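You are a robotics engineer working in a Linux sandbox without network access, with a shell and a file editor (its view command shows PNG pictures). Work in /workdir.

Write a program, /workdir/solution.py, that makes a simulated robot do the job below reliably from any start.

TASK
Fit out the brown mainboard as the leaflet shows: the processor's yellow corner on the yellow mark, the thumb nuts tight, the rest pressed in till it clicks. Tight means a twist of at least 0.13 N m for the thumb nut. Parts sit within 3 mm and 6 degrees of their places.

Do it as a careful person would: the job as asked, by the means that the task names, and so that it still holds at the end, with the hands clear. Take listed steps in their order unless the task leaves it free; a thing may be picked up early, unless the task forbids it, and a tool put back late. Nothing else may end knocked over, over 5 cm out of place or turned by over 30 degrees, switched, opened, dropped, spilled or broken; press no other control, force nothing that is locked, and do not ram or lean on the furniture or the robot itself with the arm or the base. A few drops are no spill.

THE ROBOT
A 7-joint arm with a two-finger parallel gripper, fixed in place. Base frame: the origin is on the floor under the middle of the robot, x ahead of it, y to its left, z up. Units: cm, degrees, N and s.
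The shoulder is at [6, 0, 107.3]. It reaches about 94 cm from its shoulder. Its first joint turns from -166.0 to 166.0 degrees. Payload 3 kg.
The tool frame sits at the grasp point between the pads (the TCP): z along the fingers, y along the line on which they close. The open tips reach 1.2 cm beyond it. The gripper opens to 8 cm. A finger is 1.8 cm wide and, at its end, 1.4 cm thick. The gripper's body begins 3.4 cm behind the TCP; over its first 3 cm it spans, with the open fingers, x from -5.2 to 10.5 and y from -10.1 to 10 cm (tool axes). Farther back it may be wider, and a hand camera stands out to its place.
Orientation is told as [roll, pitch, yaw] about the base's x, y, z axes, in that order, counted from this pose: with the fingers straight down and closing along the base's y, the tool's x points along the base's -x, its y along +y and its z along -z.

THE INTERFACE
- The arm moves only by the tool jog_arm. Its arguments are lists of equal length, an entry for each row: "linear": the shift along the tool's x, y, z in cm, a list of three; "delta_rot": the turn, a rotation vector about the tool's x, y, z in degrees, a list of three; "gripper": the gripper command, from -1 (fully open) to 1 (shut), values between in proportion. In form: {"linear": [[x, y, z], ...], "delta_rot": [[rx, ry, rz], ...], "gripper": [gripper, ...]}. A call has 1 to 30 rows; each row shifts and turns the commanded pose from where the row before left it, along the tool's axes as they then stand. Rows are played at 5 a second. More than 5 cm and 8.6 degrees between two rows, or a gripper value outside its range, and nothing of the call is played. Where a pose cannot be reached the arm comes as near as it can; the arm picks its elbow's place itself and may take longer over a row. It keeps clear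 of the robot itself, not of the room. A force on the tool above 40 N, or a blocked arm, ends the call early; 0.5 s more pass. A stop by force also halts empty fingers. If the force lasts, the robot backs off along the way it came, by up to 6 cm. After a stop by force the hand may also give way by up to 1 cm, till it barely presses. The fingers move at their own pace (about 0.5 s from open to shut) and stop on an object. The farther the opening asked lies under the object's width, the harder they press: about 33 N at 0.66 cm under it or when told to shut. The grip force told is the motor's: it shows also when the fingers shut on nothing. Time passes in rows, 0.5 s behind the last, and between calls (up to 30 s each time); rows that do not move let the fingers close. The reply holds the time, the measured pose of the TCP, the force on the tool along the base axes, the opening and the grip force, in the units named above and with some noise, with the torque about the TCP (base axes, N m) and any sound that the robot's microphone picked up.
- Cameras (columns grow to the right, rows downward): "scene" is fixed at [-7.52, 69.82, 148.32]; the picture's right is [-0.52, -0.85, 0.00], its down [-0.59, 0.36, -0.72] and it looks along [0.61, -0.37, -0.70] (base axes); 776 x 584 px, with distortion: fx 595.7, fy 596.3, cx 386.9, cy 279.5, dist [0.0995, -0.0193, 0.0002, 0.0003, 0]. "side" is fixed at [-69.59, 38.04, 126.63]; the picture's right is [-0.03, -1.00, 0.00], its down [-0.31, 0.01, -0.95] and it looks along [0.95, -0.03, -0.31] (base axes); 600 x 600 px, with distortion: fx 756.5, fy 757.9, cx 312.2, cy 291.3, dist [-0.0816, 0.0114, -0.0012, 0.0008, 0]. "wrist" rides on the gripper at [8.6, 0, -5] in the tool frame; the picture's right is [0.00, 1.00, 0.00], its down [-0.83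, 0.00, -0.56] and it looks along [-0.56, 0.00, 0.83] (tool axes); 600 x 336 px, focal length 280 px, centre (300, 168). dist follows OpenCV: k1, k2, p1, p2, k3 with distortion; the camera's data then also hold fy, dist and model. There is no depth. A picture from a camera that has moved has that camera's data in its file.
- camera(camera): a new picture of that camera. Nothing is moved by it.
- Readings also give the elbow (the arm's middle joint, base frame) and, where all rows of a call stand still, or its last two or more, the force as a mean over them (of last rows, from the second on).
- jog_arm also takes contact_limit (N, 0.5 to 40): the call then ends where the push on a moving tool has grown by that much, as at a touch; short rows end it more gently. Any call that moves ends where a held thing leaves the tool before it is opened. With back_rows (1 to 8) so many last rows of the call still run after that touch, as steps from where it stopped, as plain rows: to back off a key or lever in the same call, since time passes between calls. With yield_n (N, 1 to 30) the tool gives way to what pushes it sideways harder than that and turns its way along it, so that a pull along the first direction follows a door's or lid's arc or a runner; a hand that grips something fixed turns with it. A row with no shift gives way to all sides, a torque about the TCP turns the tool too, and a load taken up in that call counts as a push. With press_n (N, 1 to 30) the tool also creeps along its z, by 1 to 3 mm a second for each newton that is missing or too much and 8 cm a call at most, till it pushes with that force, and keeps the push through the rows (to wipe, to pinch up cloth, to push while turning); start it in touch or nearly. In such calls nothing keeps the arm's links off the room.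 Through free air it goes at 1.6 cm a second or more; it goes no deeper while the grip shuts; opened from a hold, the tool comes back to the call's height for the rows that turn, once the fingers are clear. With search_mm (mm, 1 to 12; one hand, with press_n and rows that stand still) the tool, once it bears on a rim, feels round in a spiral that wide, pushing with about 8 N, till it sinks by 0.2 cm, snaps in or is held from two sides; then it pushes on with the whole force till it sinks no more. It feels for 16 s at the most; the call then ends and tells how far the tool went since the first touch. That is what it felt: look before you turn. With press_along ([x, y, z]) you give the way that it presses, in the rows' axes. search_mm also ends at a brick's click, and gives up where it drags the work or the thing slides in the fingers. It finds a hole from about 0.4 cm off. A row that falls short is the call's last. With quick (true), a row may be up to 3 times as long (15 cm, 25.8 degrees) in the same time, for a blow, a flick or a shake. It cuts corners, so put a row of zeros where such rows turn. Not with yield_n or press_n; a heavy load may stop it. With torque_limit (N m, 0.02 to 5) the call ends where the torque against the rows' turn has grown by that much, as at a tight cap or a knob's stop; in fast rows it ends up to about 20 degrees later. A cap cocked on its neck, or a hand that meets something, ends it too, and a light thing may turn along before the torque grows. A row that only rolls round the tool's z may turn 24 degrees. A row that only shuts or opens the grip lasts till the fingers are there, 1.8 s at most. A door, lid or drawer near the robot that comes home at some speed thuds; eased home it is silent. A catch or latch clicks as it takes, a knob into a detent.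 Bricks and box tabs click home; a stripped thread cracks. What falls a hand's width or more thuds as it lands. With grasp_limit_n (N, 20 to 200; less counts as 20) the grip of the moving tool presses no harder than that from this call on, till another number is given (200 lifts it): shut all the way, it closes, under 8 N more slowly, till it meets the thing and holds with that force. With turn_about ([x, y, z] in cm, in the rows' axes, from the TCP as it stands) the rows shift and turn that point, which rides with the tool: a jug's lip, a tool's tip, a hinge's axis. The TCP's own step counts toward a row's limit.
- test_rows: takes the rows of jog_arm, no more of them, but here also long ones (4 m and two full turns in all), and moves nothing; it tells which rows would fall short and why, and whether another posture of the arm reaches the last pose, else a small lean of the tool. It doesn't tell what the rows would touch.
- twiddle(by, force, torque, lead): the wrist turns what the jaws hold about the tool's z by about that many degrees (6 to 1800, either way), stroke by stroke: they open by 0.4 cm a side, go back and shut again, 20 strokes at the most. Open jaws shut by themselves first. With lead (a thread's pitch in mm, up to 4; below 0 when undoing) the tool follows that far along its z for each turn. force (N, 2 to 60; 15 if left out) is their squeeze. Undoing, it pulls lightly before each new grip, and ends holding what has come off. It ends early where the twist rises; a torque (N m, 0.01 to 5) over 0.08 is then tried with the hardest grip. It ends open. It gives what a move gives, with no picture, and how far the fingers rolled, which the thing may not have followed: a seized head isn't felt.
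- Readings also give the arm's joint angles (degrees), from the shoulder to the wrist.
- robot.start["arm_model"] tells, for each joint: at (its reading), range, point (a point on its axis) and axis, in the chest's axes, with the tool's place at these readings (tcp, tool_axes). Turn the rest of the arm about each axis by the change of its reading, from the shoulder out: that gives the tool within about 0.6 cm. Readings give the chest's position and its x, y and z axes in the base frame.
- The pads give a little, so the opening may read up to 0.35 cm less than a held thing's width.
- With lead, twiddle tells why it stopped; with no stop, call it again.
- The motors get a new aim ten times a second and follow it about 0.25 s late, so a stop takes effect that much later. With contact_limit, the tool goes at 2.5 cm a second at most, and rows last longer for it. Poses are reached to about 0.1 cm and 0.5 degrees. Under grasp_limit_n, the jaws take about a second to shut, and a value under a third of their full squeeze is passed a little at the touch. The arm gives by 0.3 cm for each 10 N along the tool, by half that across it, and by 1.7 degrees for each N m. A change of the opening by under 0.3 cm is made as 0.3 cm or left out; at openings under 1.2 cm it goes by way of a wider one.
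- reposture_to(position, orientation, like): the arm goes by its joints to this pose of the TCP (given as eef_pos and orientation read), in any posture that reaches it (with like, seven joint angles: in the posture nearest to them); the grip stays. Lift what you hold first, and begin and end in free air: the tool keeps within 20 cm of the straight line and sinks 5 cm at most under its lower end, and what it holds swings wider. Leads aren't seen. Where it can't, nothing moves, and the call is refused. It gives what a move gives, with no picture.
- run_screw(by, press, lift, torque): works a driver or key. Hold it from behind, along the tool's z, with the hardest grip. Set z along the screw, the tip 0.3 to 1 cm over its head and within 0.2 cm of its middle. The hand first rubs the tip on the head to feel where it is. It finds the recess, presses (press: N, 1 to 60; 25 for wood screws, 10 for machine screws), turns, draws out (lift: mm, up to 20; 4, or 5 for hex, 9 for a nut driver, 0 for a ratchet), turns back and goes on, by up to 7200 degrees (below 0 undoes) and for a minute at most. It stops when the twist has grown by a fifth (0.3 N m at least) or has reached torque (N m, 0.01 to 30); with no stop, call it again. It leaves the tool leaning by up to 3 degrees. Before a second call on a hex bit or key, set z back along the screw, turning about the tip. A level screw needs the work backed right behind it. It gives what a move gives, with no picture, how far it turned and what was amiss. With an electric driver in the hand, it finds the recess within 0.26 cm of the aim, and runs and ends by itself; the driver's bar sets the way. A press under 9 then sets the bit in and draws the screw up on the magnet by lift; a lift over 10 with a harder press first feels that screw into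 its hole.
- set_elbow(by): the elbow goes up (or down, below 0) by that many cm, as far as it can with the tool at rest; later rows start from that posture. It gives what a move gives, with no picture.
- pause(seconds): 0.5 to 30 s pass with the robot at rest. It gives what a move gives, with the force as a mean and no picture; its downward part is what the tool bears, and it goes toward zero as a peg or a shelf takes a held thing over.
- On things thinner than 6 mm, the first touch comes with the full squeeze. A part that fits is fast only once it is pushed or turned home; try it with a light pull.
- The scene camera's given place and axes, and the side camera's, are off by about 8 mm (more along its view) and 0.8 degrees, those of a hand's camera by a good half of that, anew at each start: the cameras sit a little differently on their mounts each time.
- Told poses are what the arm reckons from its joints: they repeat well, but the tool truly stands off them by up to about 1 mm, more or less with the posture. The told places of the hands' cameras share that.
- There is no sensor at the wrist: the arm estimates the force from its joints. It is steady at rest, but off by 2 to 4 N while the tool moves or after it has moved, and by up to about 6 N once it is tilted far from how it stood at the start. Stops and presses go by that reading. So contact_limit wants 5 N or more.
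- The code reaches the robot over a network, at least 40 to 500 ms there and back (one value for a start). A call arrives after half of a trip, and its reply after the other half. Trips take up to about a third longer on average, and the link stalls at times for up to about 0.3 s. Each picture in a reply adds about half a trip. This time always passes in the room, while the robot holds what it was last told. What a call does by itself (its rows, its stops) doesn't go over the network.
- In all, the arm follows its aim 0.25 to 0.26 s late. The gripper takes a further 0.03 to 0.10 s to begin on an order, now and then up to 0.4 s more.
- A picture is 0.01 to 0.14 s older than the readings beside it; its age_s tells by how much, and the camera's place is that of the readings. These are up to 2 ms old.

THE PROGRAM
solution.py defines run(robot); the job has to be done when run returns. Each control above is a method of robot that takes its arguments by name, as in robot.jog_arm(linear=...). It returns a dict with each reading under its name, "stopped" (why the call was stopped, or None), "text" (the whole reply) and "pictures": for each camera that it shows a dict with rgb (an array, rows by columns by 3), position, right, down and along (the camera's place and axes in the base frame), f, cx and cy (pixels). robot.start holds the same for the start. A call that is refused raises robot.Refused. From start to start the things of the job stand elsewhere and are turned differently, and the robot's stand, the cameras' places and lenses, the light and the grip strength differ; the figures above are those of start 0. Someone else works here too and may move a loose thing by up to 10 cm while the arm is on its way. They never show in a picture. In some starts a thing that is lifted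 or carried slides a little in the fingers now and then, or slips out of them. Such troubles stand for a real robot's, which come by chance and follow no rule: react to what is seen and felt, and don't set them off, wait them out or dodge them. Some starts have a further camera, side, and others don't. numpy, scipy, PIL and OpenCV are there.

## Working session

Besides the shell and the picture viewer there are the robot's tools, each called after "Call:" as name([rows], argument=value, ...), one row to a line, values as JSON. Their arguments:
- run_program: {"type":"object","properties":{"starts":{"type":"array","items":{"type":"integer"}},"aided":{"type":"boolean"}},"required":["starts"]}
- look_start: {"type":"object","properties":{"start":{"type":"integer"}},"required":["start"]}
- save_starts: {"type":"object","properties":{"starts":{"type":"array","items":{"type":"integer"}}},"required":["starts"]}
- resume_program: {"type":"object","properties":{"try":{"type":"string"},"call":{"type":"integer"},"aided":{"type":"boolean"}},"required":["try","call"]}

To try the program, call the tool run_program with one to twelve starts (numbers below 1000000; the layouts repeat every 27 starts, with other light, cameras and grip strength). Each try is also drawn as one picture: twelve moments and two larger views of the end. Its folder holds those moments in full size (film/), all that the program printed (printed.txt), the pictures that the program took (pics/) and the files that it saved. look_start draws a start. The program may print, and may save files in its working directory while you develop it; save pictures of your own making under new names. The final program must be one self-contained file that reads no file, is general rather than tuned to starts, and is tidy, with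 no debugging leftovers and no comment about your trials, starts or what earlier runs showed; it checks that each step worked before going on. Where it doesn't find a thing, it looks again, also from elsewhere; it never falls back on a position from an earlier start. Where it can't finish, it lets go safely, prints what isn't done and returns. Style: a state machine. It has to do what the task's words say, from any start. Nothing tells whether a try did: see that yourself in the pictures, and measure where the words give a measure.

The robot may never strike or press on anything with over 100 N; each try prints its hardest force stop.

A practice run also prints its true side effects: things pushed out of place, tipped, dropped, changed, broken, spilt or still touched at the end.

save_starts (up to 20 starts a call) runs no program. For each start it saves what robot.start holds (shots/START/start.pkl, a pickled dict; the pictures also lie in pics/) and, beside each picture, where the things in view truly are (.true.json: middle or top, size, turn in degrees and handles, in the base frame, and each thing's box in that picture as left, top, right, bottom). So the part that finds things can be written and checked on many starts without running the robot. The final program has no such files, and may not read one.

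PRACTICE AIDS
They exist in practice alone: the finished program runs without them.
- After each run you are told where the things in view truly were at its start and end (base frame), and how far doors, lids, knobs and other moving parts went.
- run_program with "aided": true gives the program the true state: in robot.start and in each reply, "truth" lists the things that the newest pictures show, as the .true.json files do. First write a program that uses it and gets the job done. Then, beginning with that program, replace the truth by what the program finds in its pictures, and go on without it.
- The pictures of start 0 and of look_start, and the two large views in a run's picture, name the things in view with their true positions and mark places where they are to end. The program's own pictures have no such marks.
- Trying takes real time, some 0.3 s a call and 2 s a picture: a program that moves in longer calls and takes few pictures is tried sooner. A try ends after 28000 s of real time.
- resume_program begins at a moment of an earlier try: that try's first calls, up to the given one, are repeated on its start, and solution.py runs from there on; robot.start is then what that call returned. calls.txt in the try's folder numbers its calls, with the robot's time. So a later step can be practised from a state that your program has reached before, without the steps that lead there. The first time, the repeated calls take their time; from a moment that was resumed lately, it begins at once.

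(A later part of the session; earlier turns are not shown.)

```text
truly, at the start (base frame, cm): processor middle [60.1, 8.5, 74.4], turned -45.0 degrees; finned cooler middle [69.3, 12.8, 75.0], turned -45.0 degrees; thumb nut middle [80.3, 10.7, 75.3], turned 120.0 degrees; thumb nut middle [67.8, 2.6, 75.3], turned -157.0 degrees; thumb nut middle [66.5, -5.7, 75.3], turned 111.0 degrees; thumb nut middle [86.1, 4.1, 75.3], turned -114.0 degrees; orange fan middle [77.8, 4.3, 74.1], turned -45.0 degrees; memory stick middle [81.2, 14.0, 75.2], turned -45.0 degrees; memory stick middle [84.0, 16.9, 75.2], turned -45.0 degrees; graphics card middle [43.6, 48.0, 75.5], turned 135.0 degrees; network card middle [45.4, 55.6, 74.1], turned 172.0 degrees; blue drive middle [32.9, 59.5, 74.0], turned -153.0 degrees; square heat sink middle [24.8, 51.3, 74.1], turned -141.0 degrees; narrow heat sink middle [23.4, 38.4, 74.4], turned -38.0 degrees; coin cell middle [30.7, 37.1, 74.4], turned -45.0 degrees; brown mainboard middle [54.1, 28.0, 75.7], turned -45.0 degrees
truly, at the end (base frame, cm): processor middle [60.1, 8.5, 74.4], turned -45.0 degrees; finned cooler middle [69.3, 12.8, 75.0], turned -45.0 degrees; thumb nut middle [80.3, 10.7, 75.3], turned 120.0 degrees; thumb nut middle [67.8, 2.6, 75.3], turned -157.0 degrees; thumb nut middle [66.5, -5.7, 75.3], turned 111.0 degrees; thumb nut middle [86.1, 4.1, 75.3], turned -114.0 degrees; orange fan middle [77.8, 4.3, 74.1], turned -45.0 degrees; memory stick middle [81.2, 14.0, 75.2], turned -45.0 degrees; memory stick middle [84.0, 16.9, 75.2], turned -45.0 degrees; graphics card middle [43.6, 48.0, 75.5], turned 135.0 degrees; network card middle [45.4, 55.6, 74.1], turned 172.0 degrees; blue drive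 middle [32.9, 59.5, 74.0], turned -153.0 degrees; square heat sink middle [24.8, 51.3, 74.1], turned -141.0 degrees; narrow heat sink middle [23.4, 38.4, 74.4], turned -38.0 degrees; coin cell middle [30.7, 37.1, 74.4], turned -45.0 degrees; computer mouse middle [89.3, 31.6, 74.1], turned -49.0 degrees
ard (0, 5, 19) [0.15 0.23] None [45.2, 27.3, 7.0, 112.7, -3.9, 45.2, 9.4] [ 52.  27.   0. 113.   1.  45.   6.] 42.1
graphics card (-90, 5, 19) [0.09 0.44] None [56.9, 27.2, -4.9, 114.0, 11.7, 39.1, 88.6] [ 51.  27.   1. 114.   7.  38.  92.] 46.5
network card (0, 5, 16.5) [0.2  0.25] None [48.2, 43.5, 7.5, 90.5, -5.8, 51.1, 12.6] [54. 43.  0. 90.  1. 51.  9.] 51.1
network card (-60, 5, 16.5) [0.1 0.2] None [54.0, 41.8, -0.3, 94.0, 6.8, 46.1, 64.0] [53. 42.  1. 94.  5. 46. 65.] 55.1
blue drive (0, 5, 14.5) [0.16 0.22] None [56.0, 42.8, 10.2, 95.7, -7.4, 47.1, 24.2] [65. 42.  0. 96.  2. 47. 19.] 59.2
square heat sink (0, 5, 14.5) [0.17 0.22] None [57.9, 28.2, 10.9, 122.1, -5.8, 35.0, 27.6] [ 68.  28.   1. 122.   3.  35.  21.] 62.4
narrow heat sink (0, 5, 16.5) [0.13 0.1 ] None [51.6, 9.8, 12.9, 149.0, -1.4, 26.3, 20.8] [ 65.  10.   1. 149.   4.  26.  17.] 65.5
coin cell (0, 5, 16.5) [0.16 0.17] None [46.0, 12.5, 9.5, 144.4, -2.6, 28.3, 12.9] [ 56.  12.   0. 144.   2.  28.   9.] 68.1
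R (90, 15, 26) [0.19 0.22] None [14.9, 25.4, -4.1, 111.1, -18.1, 36.7, -109.9] [  14.   26.   -4.  111.  -18.   37. -109.] 72.9
R (0, 20, 33) [0.11 0.22] None [20.2, 38.0, -16.8, 76.9, -2.4, 82.0, -38.8] [  9.  37.  -2.  77. -11.  83. -34.] 77.8
R (-90, 20, 26) [0.08 0.19] None [9.0, 54.2, -19.0, 59.4, 28.4, 85.1, 33.8] [-3. 53.  2. 60. 12. 82. 40.] 82.8
processor (0, 5, 14.5) [0.18 0.  ] None [23.9, 28.0, -13.5, 122.6, 6.3, 34.4, -38.5] [ 11.  27.  -1. 122.  -4.  34. -31.] 87.7
finned cooler (0, 5, 14.5) [0.11 0.14] None [22.5, 40.2, -11.2, 98.8, 6.4, 46.1, -35.9] [ 13.  40.  -1.  99.  -3.  46. -30.] 90.7
thumb nut (0, 5, 14.5) [0.19 0.14] None [16.2, 60.0, -11.4, 61.9, 7.8, 63.0, -38.7] [ 10.  60.  -1.  61.  -3.  63. -34.] 93.4
thumb nut (0, 5, 14.5) [0.14 0.  ] None [17.1, 36.0, -14.2, 106.7, 7.6, 42.2, -45.6] [  4.  35.  -1. 107.  -4.  42. -38.] 96.4
thumb nut (0, 5, 14.5) [0.14 0.1 ] None [10.4, 34.3, -15.0, 110.0, 7.3, 40.3, -52.9] [ -3.  33.  -1. 110.  -5.  40. -45.] 99.0
thumb nut (0, -5, 14.5) [0.12 0.22] None [7.0, 65.5, -9.0, 52.8, 13.2, 58.9, -48.0] [  2.  65.   1.  52.   3.  59. -44.] 102.2
orange fan (0, 5, 14.5) [0.17 0.22] None [13.4, 53.4, -11.9, 76.2, 7.5, 55.1, -43.6] [  5.  53.  -1.  76.  -3.  55. -38.] 105.0
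memory stick (0, 5, 19) [0.11 0.28] None [18.3, 55.5, -12.2, 64.3, 7.6, 65.3, -37.5] [ 11.  55.  -0.  64.  -3.  65. -33.] 107.6
memory stick (0, 5, 19) [0.26 0.28] None [16.9, 68.7, -11.1, 39.8, 7.6, 76.3, -34.7] [ 13.  69.  -0.  38.  -2.  77. -32.] 109.7

start 13: the program ran to its end; ended at 98 s after 56 calls; force stops 0; side effects: none; picture: runs/008_start13/film.png
truly, at the start (base frame, cm): processor middle [56.6, 26.2, 74.4], turned -45.0 degrees; finned cooler middle [65.8, 30.4, 75.0], turned -45.0 degrees; thumb nut middle [57.8, 21.4, 75.3], turned -42.0 degrees; thumb nut middle [61.6, 15.8, 75.3], turned -99.0 degrees; thumb nut middle [61.8, 23.2, 75.3], turned 69.0 degrees; thumb nut middle [71.9, 12.2, 75.3], turned -4.0 degrees; orange fan middle [74.2, 21.9, 74.1], turned -45.0 degrees; memory stick middle [77.6, 31.7, 75.2], turned -45.0 degrees; memory stick middle [80.5, 34.5, 75.2], turned -45.0 degrees; graphics card middle [36.8, 60.5, 76.8], turned -45.0 degrees; network card middle [34.9, 68.0, 74.7], turned 120.0 degrees; blue drive middle [20.9, 57.1, 74.0], turned -81.0 degrees; square heat sink middle [27.8, 62.6, 74.1], turned 41.0 degrees; narrow heat sink middle [24.0, 67.3, 74.4], turned -108.0 degrees; coin cell middle [27.2, 54.8, 74.4], turned -45.0 degrees
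truly, at the end (base frame, cm): processor middle [56.6, 26.2, 74.4], turned -45.0 degrees; finned cooler middle [65.8, 30.4, 75.0], turned -45.0 degrees; thumb nut middle [57.8, 21.4, 75.3], turned -42.0 degrees; thumb nut middle [61.6, 15.8, 75.3], turned -99.0 degrees; thumb nut middle [61.8, 23.2, 75.3], turned 69.0 degrees; thumb nut middle [71.9, 12.2, 75.3], turned -4.0 degrees; orange fan middle [74.2, 21.9, 74.1], turned -45.0 degrees; memory stick middle [77.6, 31.7, 75.2], turned -45.0 degrees; memory stick middle [80.5, 34.5, 75.2], turned -45.0 degrees; graphics card middle [36.8, 60.5, 76.8], turned -45.0 degrees; network card middle [34.9, 68.0, 74.7], turned 120.0 degrees; blue drive middle [20.9, 57.1, 74.0], turned -81.0 degrees; square heat sink middle [27.8, 62.6, 74.1], turned 41.0 degrees; narrow heat sink middle [24.0, 67.3, 74.4], turned -108.0 degrees; coin cell middle [27.2, 54.8, 74.4], turned -45.0 degrees; computer mouse middle [85.8, 49.2, 74.1], turned -49.0 degrees
1.] 34.8
graphics card (0, 5, 19) [0.11 0.17] None [48.8, 37.3, 16.6, 95.0, -10.4, 54.0, 24.0] [63. 36.  0. 95.  2. 54. 17.] 38.9
graphics card (-90, 5, 19) [0.04 0.3 ] None [61.1, 35.8, 2.3, 97.1, 4.9, 45.9, 104.5] [ 62.  36.   1.  97.   6.  46. 104.] 42.8
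network card (0, 5, 16.5) [0.08 0.1 ] None [56.0, 55.1, 15.7, 70.0, -12.6, 61.4, 27.2] [66. 54.  0. 70.  2. 61. 21.] 46.9
network card (-90, 5, 16.5) [0.16 0.18] None [64.7, 49.3, 1.8, 80.1, 4.2, 48.8, 108.2] [ 65.  50.   1.  80.   5.  49. 108.] 51.2
blue drive (0, 5, 16.5) [0.14 0.28] None [56.5, 31.5, 18.7, 114.9, -11.7, 39.8, 37.0] [ 74.  30.   1. 115.   3.  40.  27.] 55.5
square heat sink (0, 5, 16.5) [0.12 0.25] None [55.6, 41.7, 16.9, 95.9, -12.3, 49.0, 32.2] [70. 40.  0. 96.  2. 48. 24.] 57.5
narrow heat sink (0, 5, 16.5) [0.12 0.23] None [60.8, 47.0, 17.2, 86.0, -12.7, 53.6, 36.1] [74. 45.  0. 86.  3. 53. 28.] 59.6
coin cell (0, 5, 16.5) [0.08 0.15] None [50.9, 30.7, 17.8, 115.2, -11.1, 40.7, 30.4] [ 68.  29.   1. 115.   3.  40.  21.] 61.8
R (90, 15, 26) [0.09 0.16] None [14.4, 30.5, 14.7, 102.5, -30.3, 47.2, -87.6] [ 31.  30.  -3. 103. -18.  44. -95.] 66.1
R (0, 20, 33) [0.1  0.15] None [19.7, 39.8, 3.9, 71.6, -9.9, 87.4, -19.7] [ 23.  40.  -1.  71.  -7.  87. -21.] 70.8
R (-90, 20, 26) [0.07 0.26] None [13.9, 47.1, -2.8, 70.4, 19.4, 75.0, 49.5] [10. 47.  3. 71. 15. 74. 52.] 75.2
processor (0, 5, 14.5) [0.06 0.1 ] None [22.9, 30.5, 5.0, 116.7, -6.8, 37.8, -12.2] [ 28.  30.  -0. 117.  -2.  38. -15.] 79.7
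finned cooler (0, 5, 14.5) [0.08 0.1 ] None [23.2, 44.1, 5.1, 90.6, -6.8, 50.3, -13.5] [ 28.  44.  -0.  91.  -2.  50. -16.] 82.2
thumb nut (0, 5, 14.5) [0.07 0.1 ] None [18.3, 28.2, 4.7, 119.1, -6.9, 37.5, -16.8] [ 24.  28.  -1. 119.  -3.  38. -20.] 84.5
thumb nut (0, 5, 14.5) [0.04 0.1 ] None [13.4, 30.2, 3.3, 115.4, -6.6, 38.9, -23.4] [ 17.  30.  -1. 115.  -3.  39. -26.] 86.5
thumb nut (0, 5, 14.5) [0.03 0.1 ] None [19.7, 33.8, 3.7, 108.8, -6.0, 42.2, -17.5] [ 24.  34.  -0. 109.  -2.  42. -20.] 88.6
thumb nut (0, 5, 14.5) [0.08 0.1 ] None [10.1, 43.1, 1.6, 92.0, -5.2, 49.3, -30.1] [ 12.  43.  -1.  92.  -3.  49. -31.] 91.0
orange fan (0, 5, 14.5) [0.07 0.1 ] None [16.4, 53.0, 3.0, 75.5, -5.7, 56.1, -23.3] [ 19.  53.  -0.  75.  -2.  56. -25.] 93.5
memory stick (0, 5, 19) [0.14 0.14] None [21.9, 61.1, 3.9, 53.0, -5.7, 70.7, -18.9] [ 24.  61.  -0.  52.  -2.  71. -20.] 95.6
memory stick (0, -5, 19) [0.08 0.33] None [20.3, 58.6, 5.8, 60.3, -3.9, 56.9, -19.8] [ 24.  58.   0.  61.   2.  57. -22.] 97.5

start 17: the program ran to its end; ended at 115 s after 56 calls; force stops 0; side effects: none; picture: runs/008_start17/film.png
truly, at the start (base frame, cm): processor middle [63.6, 5.0, 74.4], turned -45.0 degrees; finned cooler middle [72.8, 9.2, 75.0], turned -45.0 degrees; thumb nut middle [68.2, 1.3, 75.3], turned -2.0 degrees; thumb nut middle [56.8, 4.5, 75.3], turned -14.0 degrees; thumb nut middle [53.2, 7.9, 75.3], turned -4.0 degrees; thumb nut middle [92.1, 2.2, 75.3], turned -99.0 degrees; orange fan middle [84.2, 1.5, 74.1], turned 58.0 degrees; memory stick middle [84.7, 10.5, 75.2], turned -45.0 degrees; memory stick middle [87.5, 13.3, 75.2], turned -45.0 degrees; graphics card middle [44.2, 41.4, 76.9], turned 102.0 degrees; network card middle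 [25.0, 46.2, 74.1], turned -125.0 degrees; blue drive middle [39.5, 55.9, 74.0], turned -74.0 degrees; square heat sink middle [30.3, 52.0, 74.1], turned 80.0 degrees; narrow heat sink middle [35.9, 62.3, 73.1], turned -150.0 degrees; coin cell middle [34.3, 33.6, 74.4], turned -45.0 degrees
truly, at the end (base frame, cm): processor middle [63.6, 5.0, 74.4], turned -45.0 degrees; finned cooler middle [75.8, 6.1, 75.0], turned -45.0 degrees; thumb nut middle [68.2, 1.3, 75.3], turned -2.0 degrees; thumb nut middle [56.8, 4.5, 75.3], turned -14.0 degrees; thumb nut middle [53.2, 7.9, 75.3], turned -4.0 degrees; thumb nut middle [92.1, 2.2, 75.3], turned -99.0 degrees; orange fan middle [84.2, 1.5, 74.1], turned 57.0 degrees; memory stick middle [84.7, 10.5, 75.2], turned -45.0 degrees; memory stick middle [87.5, 13.3, 75.2], turned -45.0 degrees; graphics card middle [44.2, 41.4, 76.9], turned 102.0 degrees; network card middle [25.0, 46.2, 74.1], turned -125.0 degrees; blue drive middle [39.5, 55.9, 74.0], turned -74.0 degrees; square heat sink middle [30.3, 52.0, 74.1], turned 80.0 degrees; narrow heat sink middle [35.9, 62.3, 73.1], turned -150.0 degrees; coin cell middle [34.3, 33.6, 74.4], turned -45.0 degrees; computer mouse middle [92.8, 28.0, 74.1], turned -49.0 degrees
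 (0, 5, 19) [0.02 0.22] None [29.0, 20.2, 18.4, 123.0, -9.1, 43.2, 8.8] [ 47.  19.   0. 123.   0.  43.   2.] 41.5
graphics card (-90, 5, 19) [0.1  0.18] None [40.3, 19.3, 7.3, 124.7, 4.3, 36.0, 88.8] [ 46.  19.   1. 125.   8.  36.  86.] 45.9
network card (0, 5, 14.5) [0.07 0.22] None [44.2, 24.4, 21.1, 131.6, -13.5, 30.8, 30.8] [ 66.  23.   1. 132.   3.  30.  19.] 50.5
network card (-90, 5, 14.5) [0.12 0.14] None [53.4, 20.5, 11.8, 138.9, 1.6, 19.4, 107.8] [ 64.  20.   3. 139.  11.  20. 101.] 55.6
blue drive (0, 5, 16.5) [0.09 0.1 ] None [40.9, 40.8, 20.2, 98.6, -16.2, 48.4, 23.4] [59. 39.  0. 99.  1. 47. 13.] 60.4
square heat sink (0, 5, 14.5) [0.11 0.1 ] None [42.8, 33.6, 21.4, 115.4, -16.5, 38.8, 29.9] [ 64.  31.   0. 116.   2.  38.  17.] 63.2
narrow heat sink (0, 5, 14.5) [0.09 0.14] None [48.5, 51.5, 19.3, 83.5, -17.2, 52.7, 27.7] [64. 49.  0. 84.  2. 52. 18.] 66.3
coin cell (0, 5, 16.5) [0.14 0.14] None [26.3, 12.7, 21.8, 145.5, -9.4, 27.8, 11.3] [ 50.  12.   0. 145.   1.  28.   4.] 69.9
R (90, 15, 26) [0.14 0.29] None [-2.5, 30.3, 11.0, 103.7, -27.2, 40.1, -108.1] [  11.   30.   -3.  104.  -17.   38. -115.] 74.7
R (0, 20, 33) [0.14 0.2 ] None [5.9, 44.6, -1.3, 64.0, -11.7, 87.1, -37.9] [  6.  45.  -2.  64. -11.  87. -38.] 79.5
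R (-120, 20, 26) [0.16 0.15] None [-1.2, 55.1, -7.4, 57.2, 25.3, 76.8, 61.4] [-7. 55.  3. 57. 17. 75. 65.] 85.2
processor (0, 5, 14.5) [0.12 0.24] None [4.7, 31.0, 1.4, 115.8, -6.6, 37.4, -33.5] [  7.  31.  -1. 116.  -4.  37. -35.] 91.1
finned cooler (0, 5, 14.5) [0.1  0.29] None [6.9, 44.0, 2.4, 90.7, -6.3, 49.6, -31.9] [  9.  44.  -1.  91.  -3.  49. -34.] 94.1
thumb nut (0, 5, 14.5) [0.17 0.24] None [1.1, 35.6, 1.4, 105.8, -6.4, 42.6, -37.7] [  3.  36.  -1. 106.  -4.  42. -39.] 96.8
thumb nut (0, 5, 14.5) [0.11 0.24] None [3.7, 21.7, 2.3, 130.6, -7.9, 31.8, -32.0] [  7.  22.  -1. 131.  -5.  32. -34.] 99.4
thumb nut (0, 5, 14.5) [0.07 0.29] None [6.4, 18.3, 3.9, 136.6, -8.6, 29.6, -27.1] [ 12.  18.  -1. 137.  -5.  29. -30.] 101.9
thumb nut (-30, -15, 14.5) [0.2 0.1] None [0.4, 74.2, 0.3, 39.7, 4.4, 51.7, -16.8] [  0.  74.   1.  40.   4.  52. -16.] 105.8
orange fan (0, 5, 14.5) [0.14 0.24] None [2.2, 74.0, 0.3, 36.9, -4.0, 72.8, -41.2] [  3.  74.  -1.  36.  -3.  73. -42.] 109.2
memory stick (0, 5, 19) [0.07 0.29] None [7.3, 66.1, 1.0, 43.8, -4.3, 74.0, -35.8] [  8.  66.  -1.  44.  -3.  74. -36.] 111.6
memory stick (0, -5, 19) [0.16 0.24] None [4.9, 61.9, 4.4, 54.0, -0.8, 60.2, -37.6] [  7.  62.   1.  54.   3.  60. -39.] 113.8

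start 18: the program ran to its end; ended at 100 s after 56 calls; force stops 0; side effects: none; picture: runs/008_start18/film.png
truly, at the start (base frame, cm): processor middle [67.2, 8.5, 74.4], turned -45.0 degrees; finned cooler middle [76.4, 12.8, 75.0], turned -45.0 degrees; thumb nut middle [75.7, -4.2, 75.3], turned 85.0 degrees; thumb nut middle [81.0, 22.4, 75.3], turned -88.0 degrees; thumb nut middle [79.8, -1.0, 75.3], turned -144.0 degrees; thumb nut middle [89.4, -4.2, 73.5], turned -11.0 degrees; orange fan middle [86.2, 9.2, 74.1], turned 47.0 degrees; memory stick middle [88.2, 14.0, 75.2], turned -45.0 degrees; memory stick middle [91.1, 16.9, 75.2], turned -45.0 degrees; graphics card middle [47.4, 42.9, 76.8], turned -45.0 degrees; network card middle [43.9, 54.4, 74.1], turned -93.0 degrees; blue drive middle [30.2, 45.8, 74.0], turned 47.0 degrees; square heat sink middle [38.8, 44.5, 74.1], turned 140.0 degrees; narrow heat sink middle [31.5, 37.0, 74.4], turned 60.0 degrees; coin cell middle [37.8, 37.1, 74.4], turned -45.0 degrees
truly, at the end (base frame, cm): processor middle [67.2, 8.5, 74.4], turned -45.0 degrees; finned cooler middle [76.4, 12.8, 75.0], turned -45.0 degrees; thumb nut middle [75.7, -4.2, 75.3], turned 85.0 degrees; thumb nut middle [81.0, 22.4, 75.3], turned -88.0 degrees; thumb nut middle [79.8, -1.0, 75.3], turned -144.0 degrees; thumb nut middle [89.4, -4.2, 73.5], turned -11.0 degrees; orange fan middle [86.2, 9.2, 74.1], turned 47.0 degrees; memory stick middle [88.2, 14.0, 75.2], turned -45.0 degrees; memory stick middle [91.1, 16.9, 75.2], turned -45.0 degrees; graphics card middle [47.4, 42.9, 76.8], turned -45.0 degrees; network card middle [43.9, 54.4, 74.1], turned -93.0 degrees; blue drive middle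 [30.2, 45.8, 74.0], turned 47.0 degrees; square heat sink middle [38.8, 44.5, 74.1], turned 140.0 degrees; narrow heat sink middle [31.5, 37.0, 74.4], turned 60.0 degrees; coin cell middle [37.8, 37.1, 74.4], turned -45.0 degrees; computer mouse middle [96.4, 31.6, 74.1], turned -49.0 degrees
1.1, 24.7, -15.7, 115.7, 9.2, 45.9, -5.1] [ 46.  24.   0. 116.   0.  45.   1.] 39.1
graphics card (-90, 5, 19) [0.11 0.22] None [72.4, 26.7, -27.0, 116.3, 25.1, 42.4, 73.9] [ 45.  24.   1. 117.   7.  39.  86.] 42.9
network card (0, 5, 16.5) [0.16 0.15] None [63.2, 41.0, -9.5, 95.5, 9.3, 49.3, 4.3] [55. 40.  0. 96.  1. 49.  9.] 47.2
network card (-90, 5, 16.5) [0.13 0.15] None [74.6, 40.9, -22.5, 100.3, 28.8, 43.8, 80.8] [ 53.  38.   1. 101.   6.  40.  94.] 51.4
blue drive (0, 5, 16.5) [0.16 0.36] None [74.6, 21.9, -12.1, 129.8, 10.9, 34.3, 9.1] [ 61.  21.   0. 130.   2.  33.  15.] 55.7
square heat sink (0, 5, 16.5) [0.14 0.15] None [66.6, 26.1, -12.9, 122.5, 10.8, 37.4, 1.0] [ 53.  25.   0. 123.   1.  37.   8.] 57.8
narrow heat sink (0, 5, 16.5) [0.22 0.15] None [71.4, 13.3, -15.0, 143.6, 9.3, 28.7, 3.4] [ 55.  13.   0. 144.   2.  29.   9.] 60.0
coin cell (0, 5, 16.5) [0.21 0.15] None [65.8, 18.0, -15.5, 135.9, 10.0, 32.1, -2.8] [ 49.  17.   0. 136.   1.  32.   4.] 62.1
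R (90, 15, 26) [0.23 0.1 ] None [25.2, 37.3, -17.5, 93.8, -3.1, 42.0, -121.0] [  13.   36.   -3.   93.  -15.   43. -114.] 66.4
R (30, 20, 33) [0.23 0.14] None [24.1, 52.2, -28.3, 57.9, 3.3, 80.6, -71.1] [ 10.  50.  -3.  57. -16.  82. -63.] 69.9
R (-90, 10, 26) [0.24 0.25] None [14.8, 65.3, -31.7, 43.6, 35.6, 84.9, 36.8] [ 1. 62.  1. 44.  6. 81. 45.] 75.2
processor (0, 5, 14.5) [0.29 0.15] None [32.2, 39.2, -24.7, 106.0, 18.6, 43.4, -47.2] [ 10.  36.  -1. 106.  -4.  42. -33.] 79.6
finned cooler (0, 5, 14.5) [0.27 0.15] None [27.9, 54.1, -23.0, 76.7, 19.0, 57.5, -42.8] [ 12.  52.  -1.  77.  -3.  56. -32.] 82.0
thumb nut (0, 5, 14.5) [0.24 0.15] None [17.2, 50.4, -24.7, 84.2, 19.2, 53.5, -56.9] [ -2.  47.  -1.  84.  -4.  52. -44.] 84.7
thumb nut (30, 5, 14.5) [0.23 0.14] None [25.2, 69.5, -15.5, 45.0, 11.0, 69.6, -59.8] [ 19.  69.  -1.  44.  -4.  70. -55.] 87.7
thumb nut (0, 5, 14.5) [0.26 0.1 ] None [16.2, 58.0, -23.7, 69.3, 19.1, 60.2, -52.8] [  1.  56.  -1.  69.  -3.  59. -43.] 90.6
thumb nut (0, -15, 14.5) [0.28 0.1 ] None [0.4, 71.9, -13.0, 46.0, 28.8, 55.4, -62.9] [ -7.  72.   3.  45.  11.  54. -57.] 93.1
orange fan (0, -5, 14.5) [0.26 0.27] None [14.5, 69.2, -17.7, 49.2, 22.5, 60.2, -47.4] [  6.  69.   1.  48.   3.  59. -41.] 96.0
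memory stick (0, -5, 19) [0.29 0.27] None [16.3, 65.6, -17.6, 48.8, 21.0, 63.8, -44.6] [  8.  65.   1.  48.   3.  63. -38.] 98.0
memory stick (0, -15, 19) [0.26 0.26] None [15.0, 64.7, -13.5, 53.1, 25.9, 52.8, -48.8] [  7.  64.   2.  53.   9.  51. -43.] 100.0

start 22: the program ran to its end; ended at 101 s after 56 calls; force stops 0; side effects: none; picture: runs/008_start22/film.png
truly, at the start (base frame, cm): processor middle [60.1, 8.5, 74.4], turned -45.0 degrees; finned cooler middle [72.0, 13.0, 75.0], turned 125.0 degrees; thumb nut middle [77.2, 25.9, 75.3], turned 167.0 degrees; thumb nut middle [61.9, 0.3, 75.3], turned 84.0 degrees; thumb nut middle [68.8, 1.9, 75.3], turned 52.0 degrees; thumb nut middle [75.8, -9.1, 73.9], turned 111.0 degrees; orange fan middle [79.3, 3.5, 74.1], turned 170.0 degrees; memory stick middle [81.2, 14.0, 75.2], turned -45.0 degrees; memory stick middle [84.0, 16.8, 75.2], turned -45.0 degrees; graphics card middle [33.9, 36.6, 75.3], turned -56.0 degrees; network card middle [25.7, 51.5, 74.1], turned 8.0 degrees; blue drive middle [38.7, 62.2, 74.0], turned -161.0 degrees; square heat sink middle [33.5, 57.0, 74.1], turned -124.0 degrees; narrow heat sink middle [30.6, 64.0, 73.2], turned -53.0 degrees; coin cell middle [30.7, 37.2, 74.4], turned -45.0 degrees; brown mainboard middle [54.1, 27.9, 75.7], turned -45.0 degrees
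truly, at the end (base frame, cm): processor middle [60.1, 8.5, 74.4], turned -45.0 degrees; finned cooler middle [72.0, 13.0, 75.0], turned 125.0 degrees; thumb nut middle [77.2, 25.9, 75.3], turned 167.0 degrees; thumb nut middle [61.9, 0.3, 75.3], turned 84.0 degrees; thumb nut middle [68.8, 1.9, 75.3], turned 52.0 degrees; thumb nut middle [75.8, -9.1, 73.9], turned 111.0 degrees; orange fan middle [79.3, 3.5, 74.1], turned 170.0 degrees; memory stick middle [81.2, 14.0, 75.2], turned -45.0 degrees; memory stick middle [84.0, 16.8, 75.2], turned -45.0 degrees; graphics card middle [33.9, 36.6, 75.3], turned -56.0 degrees; network card middle [25.7, 51.5, 74.1], turned 8.0 degrees; blue drive middle [38.7, 62.2, 74.0], turned -161.0 degrees; square heat sink middle [33.5, 57.0, 74.1], turned -124.0 degrees; narrow heat sink middle [30.6, 64.0, 73.2], turned -53.0 degrees; coin cell middle [30.7, 37.2, 74.4], turned -45.0 degrees; computer mouse middle [89.3, 31.5, 74.1], turned -49.0 degrees
rd (0, 5, 19) [0.17 0.24] None [33.8, 8.4, 18.4, 144.1, -3.3, 33.0, 9.9] [ 53.   8.   0. 144.   1.  33.   7.] 38.6
graphics card (-90, 5, 19) [0.13 0.24] None [41.2, 8.3, 12.1, 145.5, 7.2, 25.9, 91.8] [ 52.   8.   1. 145.  11.  26.  89.] 42.5
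network card (0, 5, 14.5) [0.17 0.17] None [45.8, 30.8, 22.0, 120.5, -15.9, 36.4, 33.8] [ 68.  28.   1. 121.   3.  35.  21.] 46.8
network card (-90, 5, 14.5) [0.15 0.14] None [58.5, 25.7, 8.6, 128.8, 2.4, 23.9, 109.1] [ 66.  25.   2. 129.   9.  24. 104.] 51.6
blue drive (0, 5, 16.5) [0.17 0.1 ] None [47.3, 49.0, 18.8, 83.4, -15.6, 55.1, 25.2] [62. 47.  0. 83.  2. 54. 16.] 56.1
square heat sink (0, 5, 16.5) [0.15 0.1 ] None [45.4, 37.9, 20.1, 103.8, -15.0, 45.9, 28.2] [ 64.  36.   0. 104.   2.  45.  17.] 58.2
narrow heat sink (0, 5, 14.5) [0.09 0.1 ] None [53.0, 50.2, 19.0, 85.6, -16.3, 51.7, 31.9] [68. 48.  0. 86.  2. 51. 22.] 60.5
coin cell (0, 5, 16.5) [0.19 0.14] None [32.7, 13.4, 22.0, 144.3, -8.7, 28.4, 17.2] [ 56.  13.   0. 144.   2.  28.  10.] 63.8
R (90, 15, 26) [0.19 0.29] None [2.2, 25.9, 9.4, 110.4, -27.1, 38.7, -104.3] [  14.   26.   -4.  111.  -18.   37. -109.] 68.2
R (0, 20, 33) [0.12 0.26] None [9.1, 36.7, -1.5, 77.2, -11.2, 82.2, -34.2] [  9.  37.  -2.  77. -11.  83. -34.] 72.7
R (-90, 20, 26) [0.15 0.2 ] None [2.2, 53.0, -6.9, 59.5, 19.1, 83.5, 37.4] [-3. 53.  2. 60. 12. 82. 40.] 77.2
processor (0, 5, 14.5) [0.16 0.28] None [10.1, 27.3, -0.2, 122.4, -5.1, 34.6, -30.6] [ 11.  27.  -1. 122.  -4.  34. -31.] 81.7
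finned cooler (0, 5, 14.5) [0.14 0.28] None [11.3, 43.8, 1.0, 90.9, -4.6, 49.7, -29.7] [ 13.  44.  -1.  91.  -3.  49. -31.] 84.1
thumb nut (0, 5, 14.5) [0.14 0.22] None [19.2, 62.6, 2.8, 55.9, -4.9, 66.2, -22.4] [ 21.  63.  -0.  55.  -2.  66. -23.] 86.6
thumb nut (0, 5, 14.5) [0.18 0.2 ] None [1.9, 27.3, -0.5, 120.8, -5.5, 35.7, -39.2] [  3.  27.  -1. 121.  -5.  36. -39.] 89.6
thumb nut (0, 5, 14.5) [0.23 0.22] None [4.2, 36.3, -1.5, 104.4, -3.6, 43.1, -39.5] [  4.  36.  -1. 104.  -4.  43. -39.] 91.7
thumb nut (0, 5, 14.5) [0.22 0.2 ] None [-4.2, 49.3, -2.4, 83.0, -2.7, 50.9, -49.3] [ -5.  50.  -1.  83.  -4.  51. -48.] 94.2
orange fan (0, 5, 14.5) [0.15 0.22] None [4.1, 56.0, -0.4, 70.2, -3.5, 57.7, -39.3] [  4.  56.  -1.  70.  -3.  58. -39.] 96.8
memory stick (0, 5, 19) [0.21 0.22] None [10.1, 54.9, 0.8, 64.2, -3.9, 65.1, -32.8] [ 11.  55.  -0.  64.  -3.  65. -33.] 98.9
memory stick (0, 5, 19) [0.23 0.2 ] None [11.9, 68.1, 1.0, 40.2, -3.8, 76.0, -31.9] [ 13.  69.  -0.  38.  -2.  77. -32.] 100.5

start 24: the program ran to its end; ended at 102 s after 56 calls; force stops 0; side effects: none; picture: runs/008_start24/film.png
truly, at the start (base frame, cm): processor middle [63.6, 19.1, 74.4], turned -45.0 degrees; finned cooler middle [72.8, 23.4, 75.0], turned -45.0 degrees; thumb nut middle [53.9, 21.1, 75.3], turned 59.0 degrees; thumb nut middle [75.6, 10.1, 75.3], turned -90.0 degrees; thumb nut middle [72.5, 5.7, 75.3], turned 65.0 degrees; thumb nut middle [87.5, 12.0, 75.3], turned 70.0 degrees; orange fan middle [79.3, 15.4, 74.1], turned 53.0 degrees; memory stick middle [84.7, 24.6, 75.2], turned -45.0 degrees; memory stick middle [87.5, 27.5, 75.2], turned -45.0 degrees; graphics card middle [36.4, 47.6, 75.6], turned -53.0 degrees; network card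 middle [41.5, 65.5, 73.9], turned 162.0 degrees; blue drive middle [25.4, 65.1, 73.8], turned 99.0 degrees; square heat sink middle [27.8, 52.2, 74.1], turned -102.0 degrees; narrow heat sink middle [38.4, 73.4, 74.4], turned -30.0 degrees; coin cell middle [34.2, 47.8, 74.4], turned -45.0 degrees; brown mainboard middle [57.6, 38.6, 75.7], turned -45.0 degrees
truly, at the end (base frame, cm): processor middle [63.6, 19.1, 74.4], turned -45.0 degrees; finned cooler middle [72.8, 23.4, 75.0], turned -45.0 degrees; thumb nut middle [53.9, 21.1, 75.3], turned 59.0 degrees; thumb nut middle [75.6, 10.1, 75.3], turned -90.0 degrees; thumb nut middle [72.5, 5.7, 75.3], turned 65.0 degrees; thumb nut middle [87.5, 12.0, 75.3], turned 70.0 degrees; orange fan middle [79.3, 15.4, 74.1], turned 53.0 degrees; memory stick middle [84.7, 24.6, 75.2], turned -45.0 degrees; memory stick middle [87.5, 27.5, 75.2], turned -45.0 degrees; graphics card middle [36.4, 47.6, 75.6], turned -53.0 degrees; network card middle [41.5, 65.5, 73.9], turned 162.0 degrees; blue drive middle [25.4, 65.1, 73.8], turned 99.0 degrees; square heat sink middle [27.8, 52.2, 74.1], turned -102.0 degrees; narrow heat sink middle [38.4, 73.4, 74.4], turned -30.0 degrees; coin cell middle [34.2, 47.8, 74.4], turned -45.0 degrees; computer mouse middle [92.8, 42.2, 74.1], turned -49.0 degrees
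graphics card (0, 5, 19) [0.08 0.32] None [45.2, 21.4, 12.3, 123.0, -5.7, 41.1, 16.3] [ 57.  21.   0. 123.   1.  41.  11.] 38.2
graphics card (-90, 5, 19) [0.09 0.27] None [56.9, 20.9, 0.9, 124.6, 8.3, 33.9, 96.1] [ 56.  21.   1. 124.   8.  34.  96.] 42.1
network card (0, 5, 16.5) [0.11 0.14] None [53.7, 56.9, 11.6, 67.0, -9.7, 61.9, 20.5] [61. 56.  0. 67.  1. 62. 16.] 46.1
network card (-90, 5, 16.5) [0.13 0.25] None [61.6, 51.8, -1.4, 76.8, 7.4, 50.2, 101.2] [ 60.  52.   1.  76.   5.  50. 102.] 50.3
blue drive (0, 5, 14.5) [0.08 0.29] None [60.6, 47.5, 14.4, 88.3, -10.7, 50.0, 33.3] [72. 46.  0. 88.  3. 50. 26.] 54.8
square heat sink (0, 5, 16.5) [0.11 0.29] None [51.2, 27.9, 15.5, 120.1, -8.7, 37.8, 27.6] [ 66.  27.   1. 120.   3.  38.  20.] 57.4
narrow heat sink (0, -5, 14.5) [0.05 0.14] None [60.6, 65.5, 10.9, 54.7, -14.0, 56.1, 27.2] [67. 65. -0. 54. -2. 56. 23.] 60.4
coin cell (0, 5, 16.5) [0.13 0.24] None [44.3, 26.1, 14.6, 122.3, -9.0, 37.5, 20.3] [ 59.  25.   0. 122.   2.  37.  13.] 63.5
R (90, 15, 26) [0.09 0.25] None [11.3, 35.7, 9.8, 93.7, -26.6, 47.5, -98.2] [  22.   35.   -3.   94.  -17.   45. -104.] 68.0
R (0, 20, 33) [0.2  0.19] None [16.6, 54.1, -1.8, 47.2, -8.2, 96.3, -29.2] [ 16.  55.  -1.  46.  -9.  97. -29.] 72.4
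R (-120, 20, 26) [0.13 0.22] None [9.1, 54.9, -6.8, 58.2, 26.6, 72.9, 70.7] [ 3. 55.  3. 58. 18. 71. 74.] 77.6
processor (0, 5, 14.5) [0.1  0.29] None [16.7, 35.0, 2.5, 108.4, -5.8, 41.3, -21.4] [ 20.  35.  -1. 108.  -3.  41. -24.] 83.0
finned cooler (0, 5, 14.5) [0.1  0.29] None [17.8, 50.3, 3.0, 79.0, -5.6, 55.5, -21.6] [ 20.  50.  -0.  79.  -2.  55. -24.] 85.5
thumb nut (0, 5, 14.5) [0.15 0.29] None [19.6, 23.6, 4.7, 127.1, -6.9, 34.3, -15.0] [ 25.  24.  -1. 127.  -3.  34. -18.] 88.1
thumb nut (0, 5, 14.5) [0.15 0.29] None [9.2, 48.5, 0.2, 81.8, -4.0, 53.8, -33.0] [ 10.  49.  -1.  81.  -3.  54. -34.] 91.0
thumb nut (0, 5, 14.5) [0.18 0.29] None [6.2, 42.2, -0.2, 93.6, -4.3, 48.2, -35.8] [  7.  42.  -1.  93.  -4.  48. -36.] 93.0
thumb nut (0, -5, 16.5) [0.22 0.33] None [5.5, 68.2, 3.5, 44.9, -0.3, 63.3, -38.0] [  7.  69.   1.  44.   3.  63. -39.] 95.5
orange fan (0, 5, 14.5) [0.1 0.4] None [12.2, 60.4, 1.1, 61.7, -4.2, 62.2, -29.8] [ 13.  61.  -0.  61.  -3.  62. -31.] 97.7
memory stick (0, -5, 19) [0.17 0.42] None [13.5, 60.1, 4.2, 57.3, -1.6, 58.5, -28.4] [ 16.  60.   0.  57.   2.  59. -30.] 99.9
memory stick (0, -15, 19) [0.12 0.32] None [11.3, 59.7, 7.6, 62.4, 1.5, 45.1, -31.3] [ 15.  60.   2.  62.   8.  46. -34.] 101.9

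start 26: the program ran to its end; ended at 92 s after 56 calls; force stops 0; side effects: none; picture: runs/008_start26/film.png
truly, at the start (base frame, cm): processor middle [56.6, 19.1, 74.4], turned -45.0 degrees; finned cooler middle [65.8, 23.3, 75.0], turned -45.0 degrees; thumb nut middle [69.5, 34.0, 75.3], turned 139.0 degrees; thumb nut middle [56.6, 11.4, 75.3], turned -142.0 degrees; thumb nut middle [61.2, 9.9, 75.3], turned 16.0 degrees; thumb nut middle [70.4, 0.5, 75.3], turned 132.0 degrees; orange fan middle [70.1, 11.0, 74.1], turned -110.0 degrees; memory stick middle [77.6, 24.6, 75.2], turned -45.0 degrees; memory stick middle [80.5, 27.4, 75.2], turned -45.0 degrees; graphics card middle [31.8, 47.9, 74.2], turned -95.0 degrees; network card middle [22.6, 65.7, 74.1], turned 97.0 degrees; blue drive middle [34.6, 71.3, 74.0], turned 28.0 degrees; square heat sink middle [17.6, 57.8, 74.1], turned -31.0 degrees; narrow heat sink middle [38.6, 61.9, 74.4], turned -163.0 degrees; coin cell middle [27.2, 47.7, 74.4], turned -45.0 degrees; brown mainboard middle [50.6, 38.5, 75.7], turned -45.0 degrees
truly, at the end (base frame, cm): processor middle [56.6, 19.1, 74.4], turned -45.0 degrees; finned cooler middle [65.8, 23.3, 75.0], turned -45.0 degrees; thumb nut middle [69.5, 34.0, 75.3], turned 139.0 degrees; thumb nut middle [56.6, 11.4, 75.3], turned -142.0 degrees; thumb nut middle [61.2, 9.9, 75.3], turned 16.0 degrees; thumb nut middle [70.4, 0.5, 75.3], turned 132.0 degrees; orange fan middle [70.1, 11.0, 74.1], turned -110.0 degrees; memory stick middle [77.6, 24.6, 75.2], turned -45.0 degrees; memory stick middle [80.5, 27.4, 75.2], turned -45.0 degrees; graphics card middle [31.8, 47.9, 74.2], turned -95.0 degrees; network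 card middle [22.6, 65.7, 74.1], turned 97.0 degrees; blue drive middle [34.6, 71.3, 74.0], turned 28.0 degrees; square heat sink middle [17.6, 57.8, 74.1], turned -31.0 degrees; narrow heat sink middle [38.6, 61.9, 74.4], turned -163.0 degrees; coin cell middle [27.2, 47.7, 74.4], turned -45.0 degrees; computer mouse middle [85.8, 42.1, 74.1], turned -49.0 degrees
5
graphics card (0, 5, 19) [0.05 0.28] None [57.7, 20.1, 4.0, 127.2, -0.1, 37.9, 16.6] [ 61.  20.   0. 127.   2.  38.  15.] 35.4
graphics card (-90, 5, 19) [0.15 0.29] None [68.2, 20.3, -5.6, 128.8, 13.7, 30.3, 96.2] [ 61.  20.   2. 129.   8.  30. 100.] 39.3
network card (0, 5, 14.5) [0.14 0.2 ] None [67.7, 46.1, 8.7, 89.3, -4.8, 49.3, 32.2] [74. 46.  1. 89.  3. 50. 28.] 43.4
network card (-90, 5, 14.5) [0.02 0.14] None [79.6, 41.0, -5.6, 99.9, 13.1, 37.5, 110.1] [ 74.  41.   1. 100.   7.  37. 114.] 47.7
blue drive (0, 5, 16.5) [0.16 0.15] None [63.7, 63.3, 7.5, 54.5, -5.3, 67.2, 24.5] [68. 63.  0. 54.  2. 67. 22.] 51.8
square heat sink (0, 5, 14.5) [0.05 0.1 ] None [68.2, 33.4, 9.5, 112.8, -4.4, 38.6, 34.9] [ 77.  33.   1. 113.   4.  39.  30.] 54.3
narrow heat sink (0, 5, 16.5) [0.07 0.1 ] None [56.4, 46.4, 6.9, 84.7, -4.5, 54.0, 19.2] [62. 46.  0. 84.  2. 54. 16.] 56.8
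coin cell (0, 5, 16.5) [0.13 0.1 ] None [57.8, 21.4, 7.6, 129.6, -2.0, 33.9, 21.6] [ 65.  21.   1. 129.   3.  34.  18.] 59.1
R (90, 15, 26) [0.17 0.2 ] None [23.6, 25.3, -2.4, 110.8, -20.2, 39.8, -98.4] [ 25.  25.  -4. 111. -19.  40. -99.] 63.2
R (0, 20, 33) [0.12 0.35] None [25.7, 35.1, -11.6, 80.5, -3.5, 82.4, -28.8] [ 18.  35.  -1.  80.  -9.  83. -26.] 67.3
R (-90, 20, 26) [0.07 0.26] None [19.2, 46.1, -18.1, 73.9, 28.7, 77.1, 39.4] [ 5. 44.  2. 75. 15. 74. 46.] 71.4
processor (0, 5, 14.5) [0.15 0.14] None [32.1, 27.4, -10.3, 123.1, 4.8, 34.6, -26.4] [ 22.  27.  -1. 123.  -3.  35. -21.] 75.5
finned cooler (0, 5, 14.5) [0.04 0.14] None [29.8, 39.8, -8.6, 99.0, 4.8, 46.3, -25.6] [ 22.  39.  -0.  99.  -2.  46. -21.] 77.5
thumb nut (0, 5, 14.5) [0.16 0.18] None [34.0, 53.6, -7.6, 73.0, 5.4, 58.7, -18.8] [ 29.  53.  -0.  73.  -1.  58. -15.] 79.5
thumb nut (0, 5, 14.5) [0.05 0.14] None [27.2, 23.5, -12.9, 128.5, 4.5, 33.0, -33.8] [ 15.  23.  -1. 128.  -4.  33. -28.] 81.9
thumb nut (0, 5, 14.5) [0.08 0.14] None [23.8, 28.6, -12.4, 119.4, 5.1, 36.9, -36.6] [ 12.  28.  -1. 120.  -4.  37. -30.] 83.7
thumb nut (0, 5, 14.5) [0.1  0.18] None [14.4, 39.8, -14.1, 99.8, 7.7, 45.3, -47.5] [  2.  39.  -1. 100.  -4.  45. -40.] 85.5
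orange fan (0, 5, 14.5) [0.12 0.14] None [20.7, 42.0, -11.1, 97.1, 6.4, 45.8, -37.5] [ 11.  41.  -1.  97.  -3.  46. -32.] 87.6
memory stick (0, 5, 19) [0.11 0.14] None [25.6, 53.8, -10.2, 67.1, 6.5, 64.3, -28.9] [ 19.  53.  -0.  67.  -2.  64. -25.] 90.3
memory stick (0, 5, 19) [0.04 0.14] None [24.3, 67.1, -9.2, 42.5, 6.5, 75.4, -26.6] [ 21.  67.  -0.  43.  -2.  75. -24.] 91.5
```

```bash
cd /workdir; cat runs/008_start0/printed.txt | tr -s ' '
```

```text
cal (0, 20, 28) [0.06 0.15] None [60.7, 43.4, -37.7, 80.3, 19.0, 83.7, -23.6] [ 34. 37. -1. 81. -4. 82. -10.] 3.5
cal (90, 15, 20) [0.18 0.22] None [58.6, 36.6, -25.5, 103.4, 0.2, 40.9, -97.1] [ 39. 34. -4. 103. -19. 43. -85.] 8.5
cal (180, 5, 20) [0.15 0.24] None [30.5, 34.9, 2.3, 101.3, -0.2, 38.8, -192.3] [ 32. 35. 0. 101. 1. 39. -193.] 13.0
cal (0, -22, 20) [0.15 0.22] None [50.8, 25.8, -14.6, 127.5, 58.8, 10.0, -62.9] [ 22. 24. 11. 132. 19. 3. -33.] 20.1
cal (-90, 15, 20) [0.1 0.22] None [60.0, 43.8, -37.9, 94.3, 45.8, 62.6, 48.0] [27. 36. 3. 96. 16. 52. 64.] 24.9
L (-90, 15, 26) [0.13 0.19] None [86.0, 31.9, -36.8, 106.4, 43.0, 53.3, 70.8] [ 50. 26. 3. 108. 19. 45. 85.] 28.2
L (0, 20, 33) [0.19 0.22] None [79.6, 35.0, -26.2, 83.4, 18.3, 85.2, 5.1] [59. 33. 1. 83. 5. 84. 13.] 33.2
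L (90, 20, 26) [0.16 0.23] None [83.7, 36.8, -17.7, 91.3, -8.9, 61.8, -61.6] [ 72. 36. -3. 91. -18. 63. -56.] 38.1
graphics card (0, 5, 19) [0.19 0.1 ] None [75.0, 35.0, -27.9, 102.4, 20.5, 52.8, -7.5] [ 50. 31. 0. 103. 1. 51. 5.] 42.6
graphics card (-90, 5, 19) [0.11 0.36] None [85.6, 39.1, -39.9, 103.0, 38.4, 51.2, 71.9] [ 49. 31. 1. 105. 6. 44. 91.] 47.0
network card (30, 5, 14.5) [0.12 0.14] None [84.4, 35.6, -18.4, 110.7, 15.3, 41.1, -18.3] [ 67. 34. -0. 111. -1. 40. -8.] 52.5
network card (-90, 5, 14.5) [0.15 0.2 ] None [99.3, 36.9, -34.5, 116.9, 43.0, 37.4, 79.8] [ 63. 30. 2. 119. 8. 29. 103.] 58.5
blue drive (0, 5, 16.5) [0.18 0.14] None [62.7, 68.1, -19.4, 47.6, 19.9, 71.9, 2.1] [54. 67. 0. 48. 1. 71. 8.] 63.4
square heat sink (0, 5, 16.5) [0.08 0.25] None [80.1, 42.8, -23.2, 96.0, 22.4, 50.9, 1.7] [60. 40. 0. 97. 1. 48. 14.] 66.4
narrow heat sink (0, 5, 14.5) [0.15 0.22] None [80.6, 59.0, -20.0, 70.2, 22.6, 59.3, 11.6] [67. 57. 0. 71. 2. 57. 21.] 69.3
coin cell (0, 5, 16.5) [0.15 0.25] None [81.5, 27.0, -26.9, 123.8, 21.1, 38.8, -5.6] [ 54. 24. 0. 124. 1. 37. 8.] 72.8
R (90, 15, 26) [0.21 0.27] None [35.3, 41.8, -23.9, 87.9, 3.3, 46.0, -119.0] [ 19. 39. -3. 88. -15. 47. -109.] 77.5
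R (30, 20, 33) [0.14 0.34] None [28.2, 59.2, -32.7, 45.9, 9.5, 88.0, -67.9] [ 15. 56. -3. 46. -15. 88. -60.] 81.5
R (-90, 10, 26) [7.15 6.73] None [7.5, 64.0, -1.9, 30.1, 7.9, 91.9, 44.9] [ 6. 65. 1. 39. 7. 83. 51.] 86.6
processor (0, 5, 14.5) [6.96 6.67] None [7.1, 29.4, 7.6, 106.5, -10.5, 47.7, -30.4] [ 16. 38. -1. 102. -3. 44. -27.] 91.6
finned cooler (0, 5, 14.5) [7. 6.77] None [12.9, 48.1, 8.0, 72.9, -11.0, 63.0, -27.8] [ 19. 59. -0. 63. -2. 62. -26.] 94.6
thumb nut (0, 5, 14.5) [7.11 6.67] None [2.1, 29.0, 6.6, 105.5, -10.0, 48.7, -36.7] [ 10. 37. -1. 103. -4. 44. -33.] 97.5
thumb nut (0, 5, 14.5) [7.1 6.67] None [-1.6, 37.4, 5.2, 90.9, -9.5, 54.4, -43.2] [ 4. 43. -1. 91. -4. 49. -39.] 100.0
thumb nut (0, -5, 14.5) [7.21 6.61] None [5.8, 62.9, 8.7, 47.1, -5.7, 65.6, -40.0] [ 9. 73. 1. 38. 3. 65. -36.] 103.0
thumb nut (0, 5, 14.5) [7.2 6.51] None [-0.5, 52.1, 4.9, 64.6, -9.1, 65.9, -44.9] [ 3. 57. -1. 66. -3. 60. -41.] 105.9
orange fan (0, 5, 14.5) [7.18 6.51] None [4.3, 58.5, 5.3, 55.0, -9.3, 69.6, -40.7] [ 7. 66. -1. 52. -3. 66. -37.] 108.7
memory stick (-30, -5, 19) [7.12 6.64] None [12.7, 56.5, 3.7, 53.8, -3.6, 63.9, -5.6] [14. 69. 0. 42. 0. 65. -1.] 112.0
memory stick (0, -15, 19) [7.13 6.58] None [6.3, 59.1, 12.6, 53.4, -2.8, 55.5, -38.6] [ 12. 70. 2. 42. 8. 55. -36.] 115.2
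```

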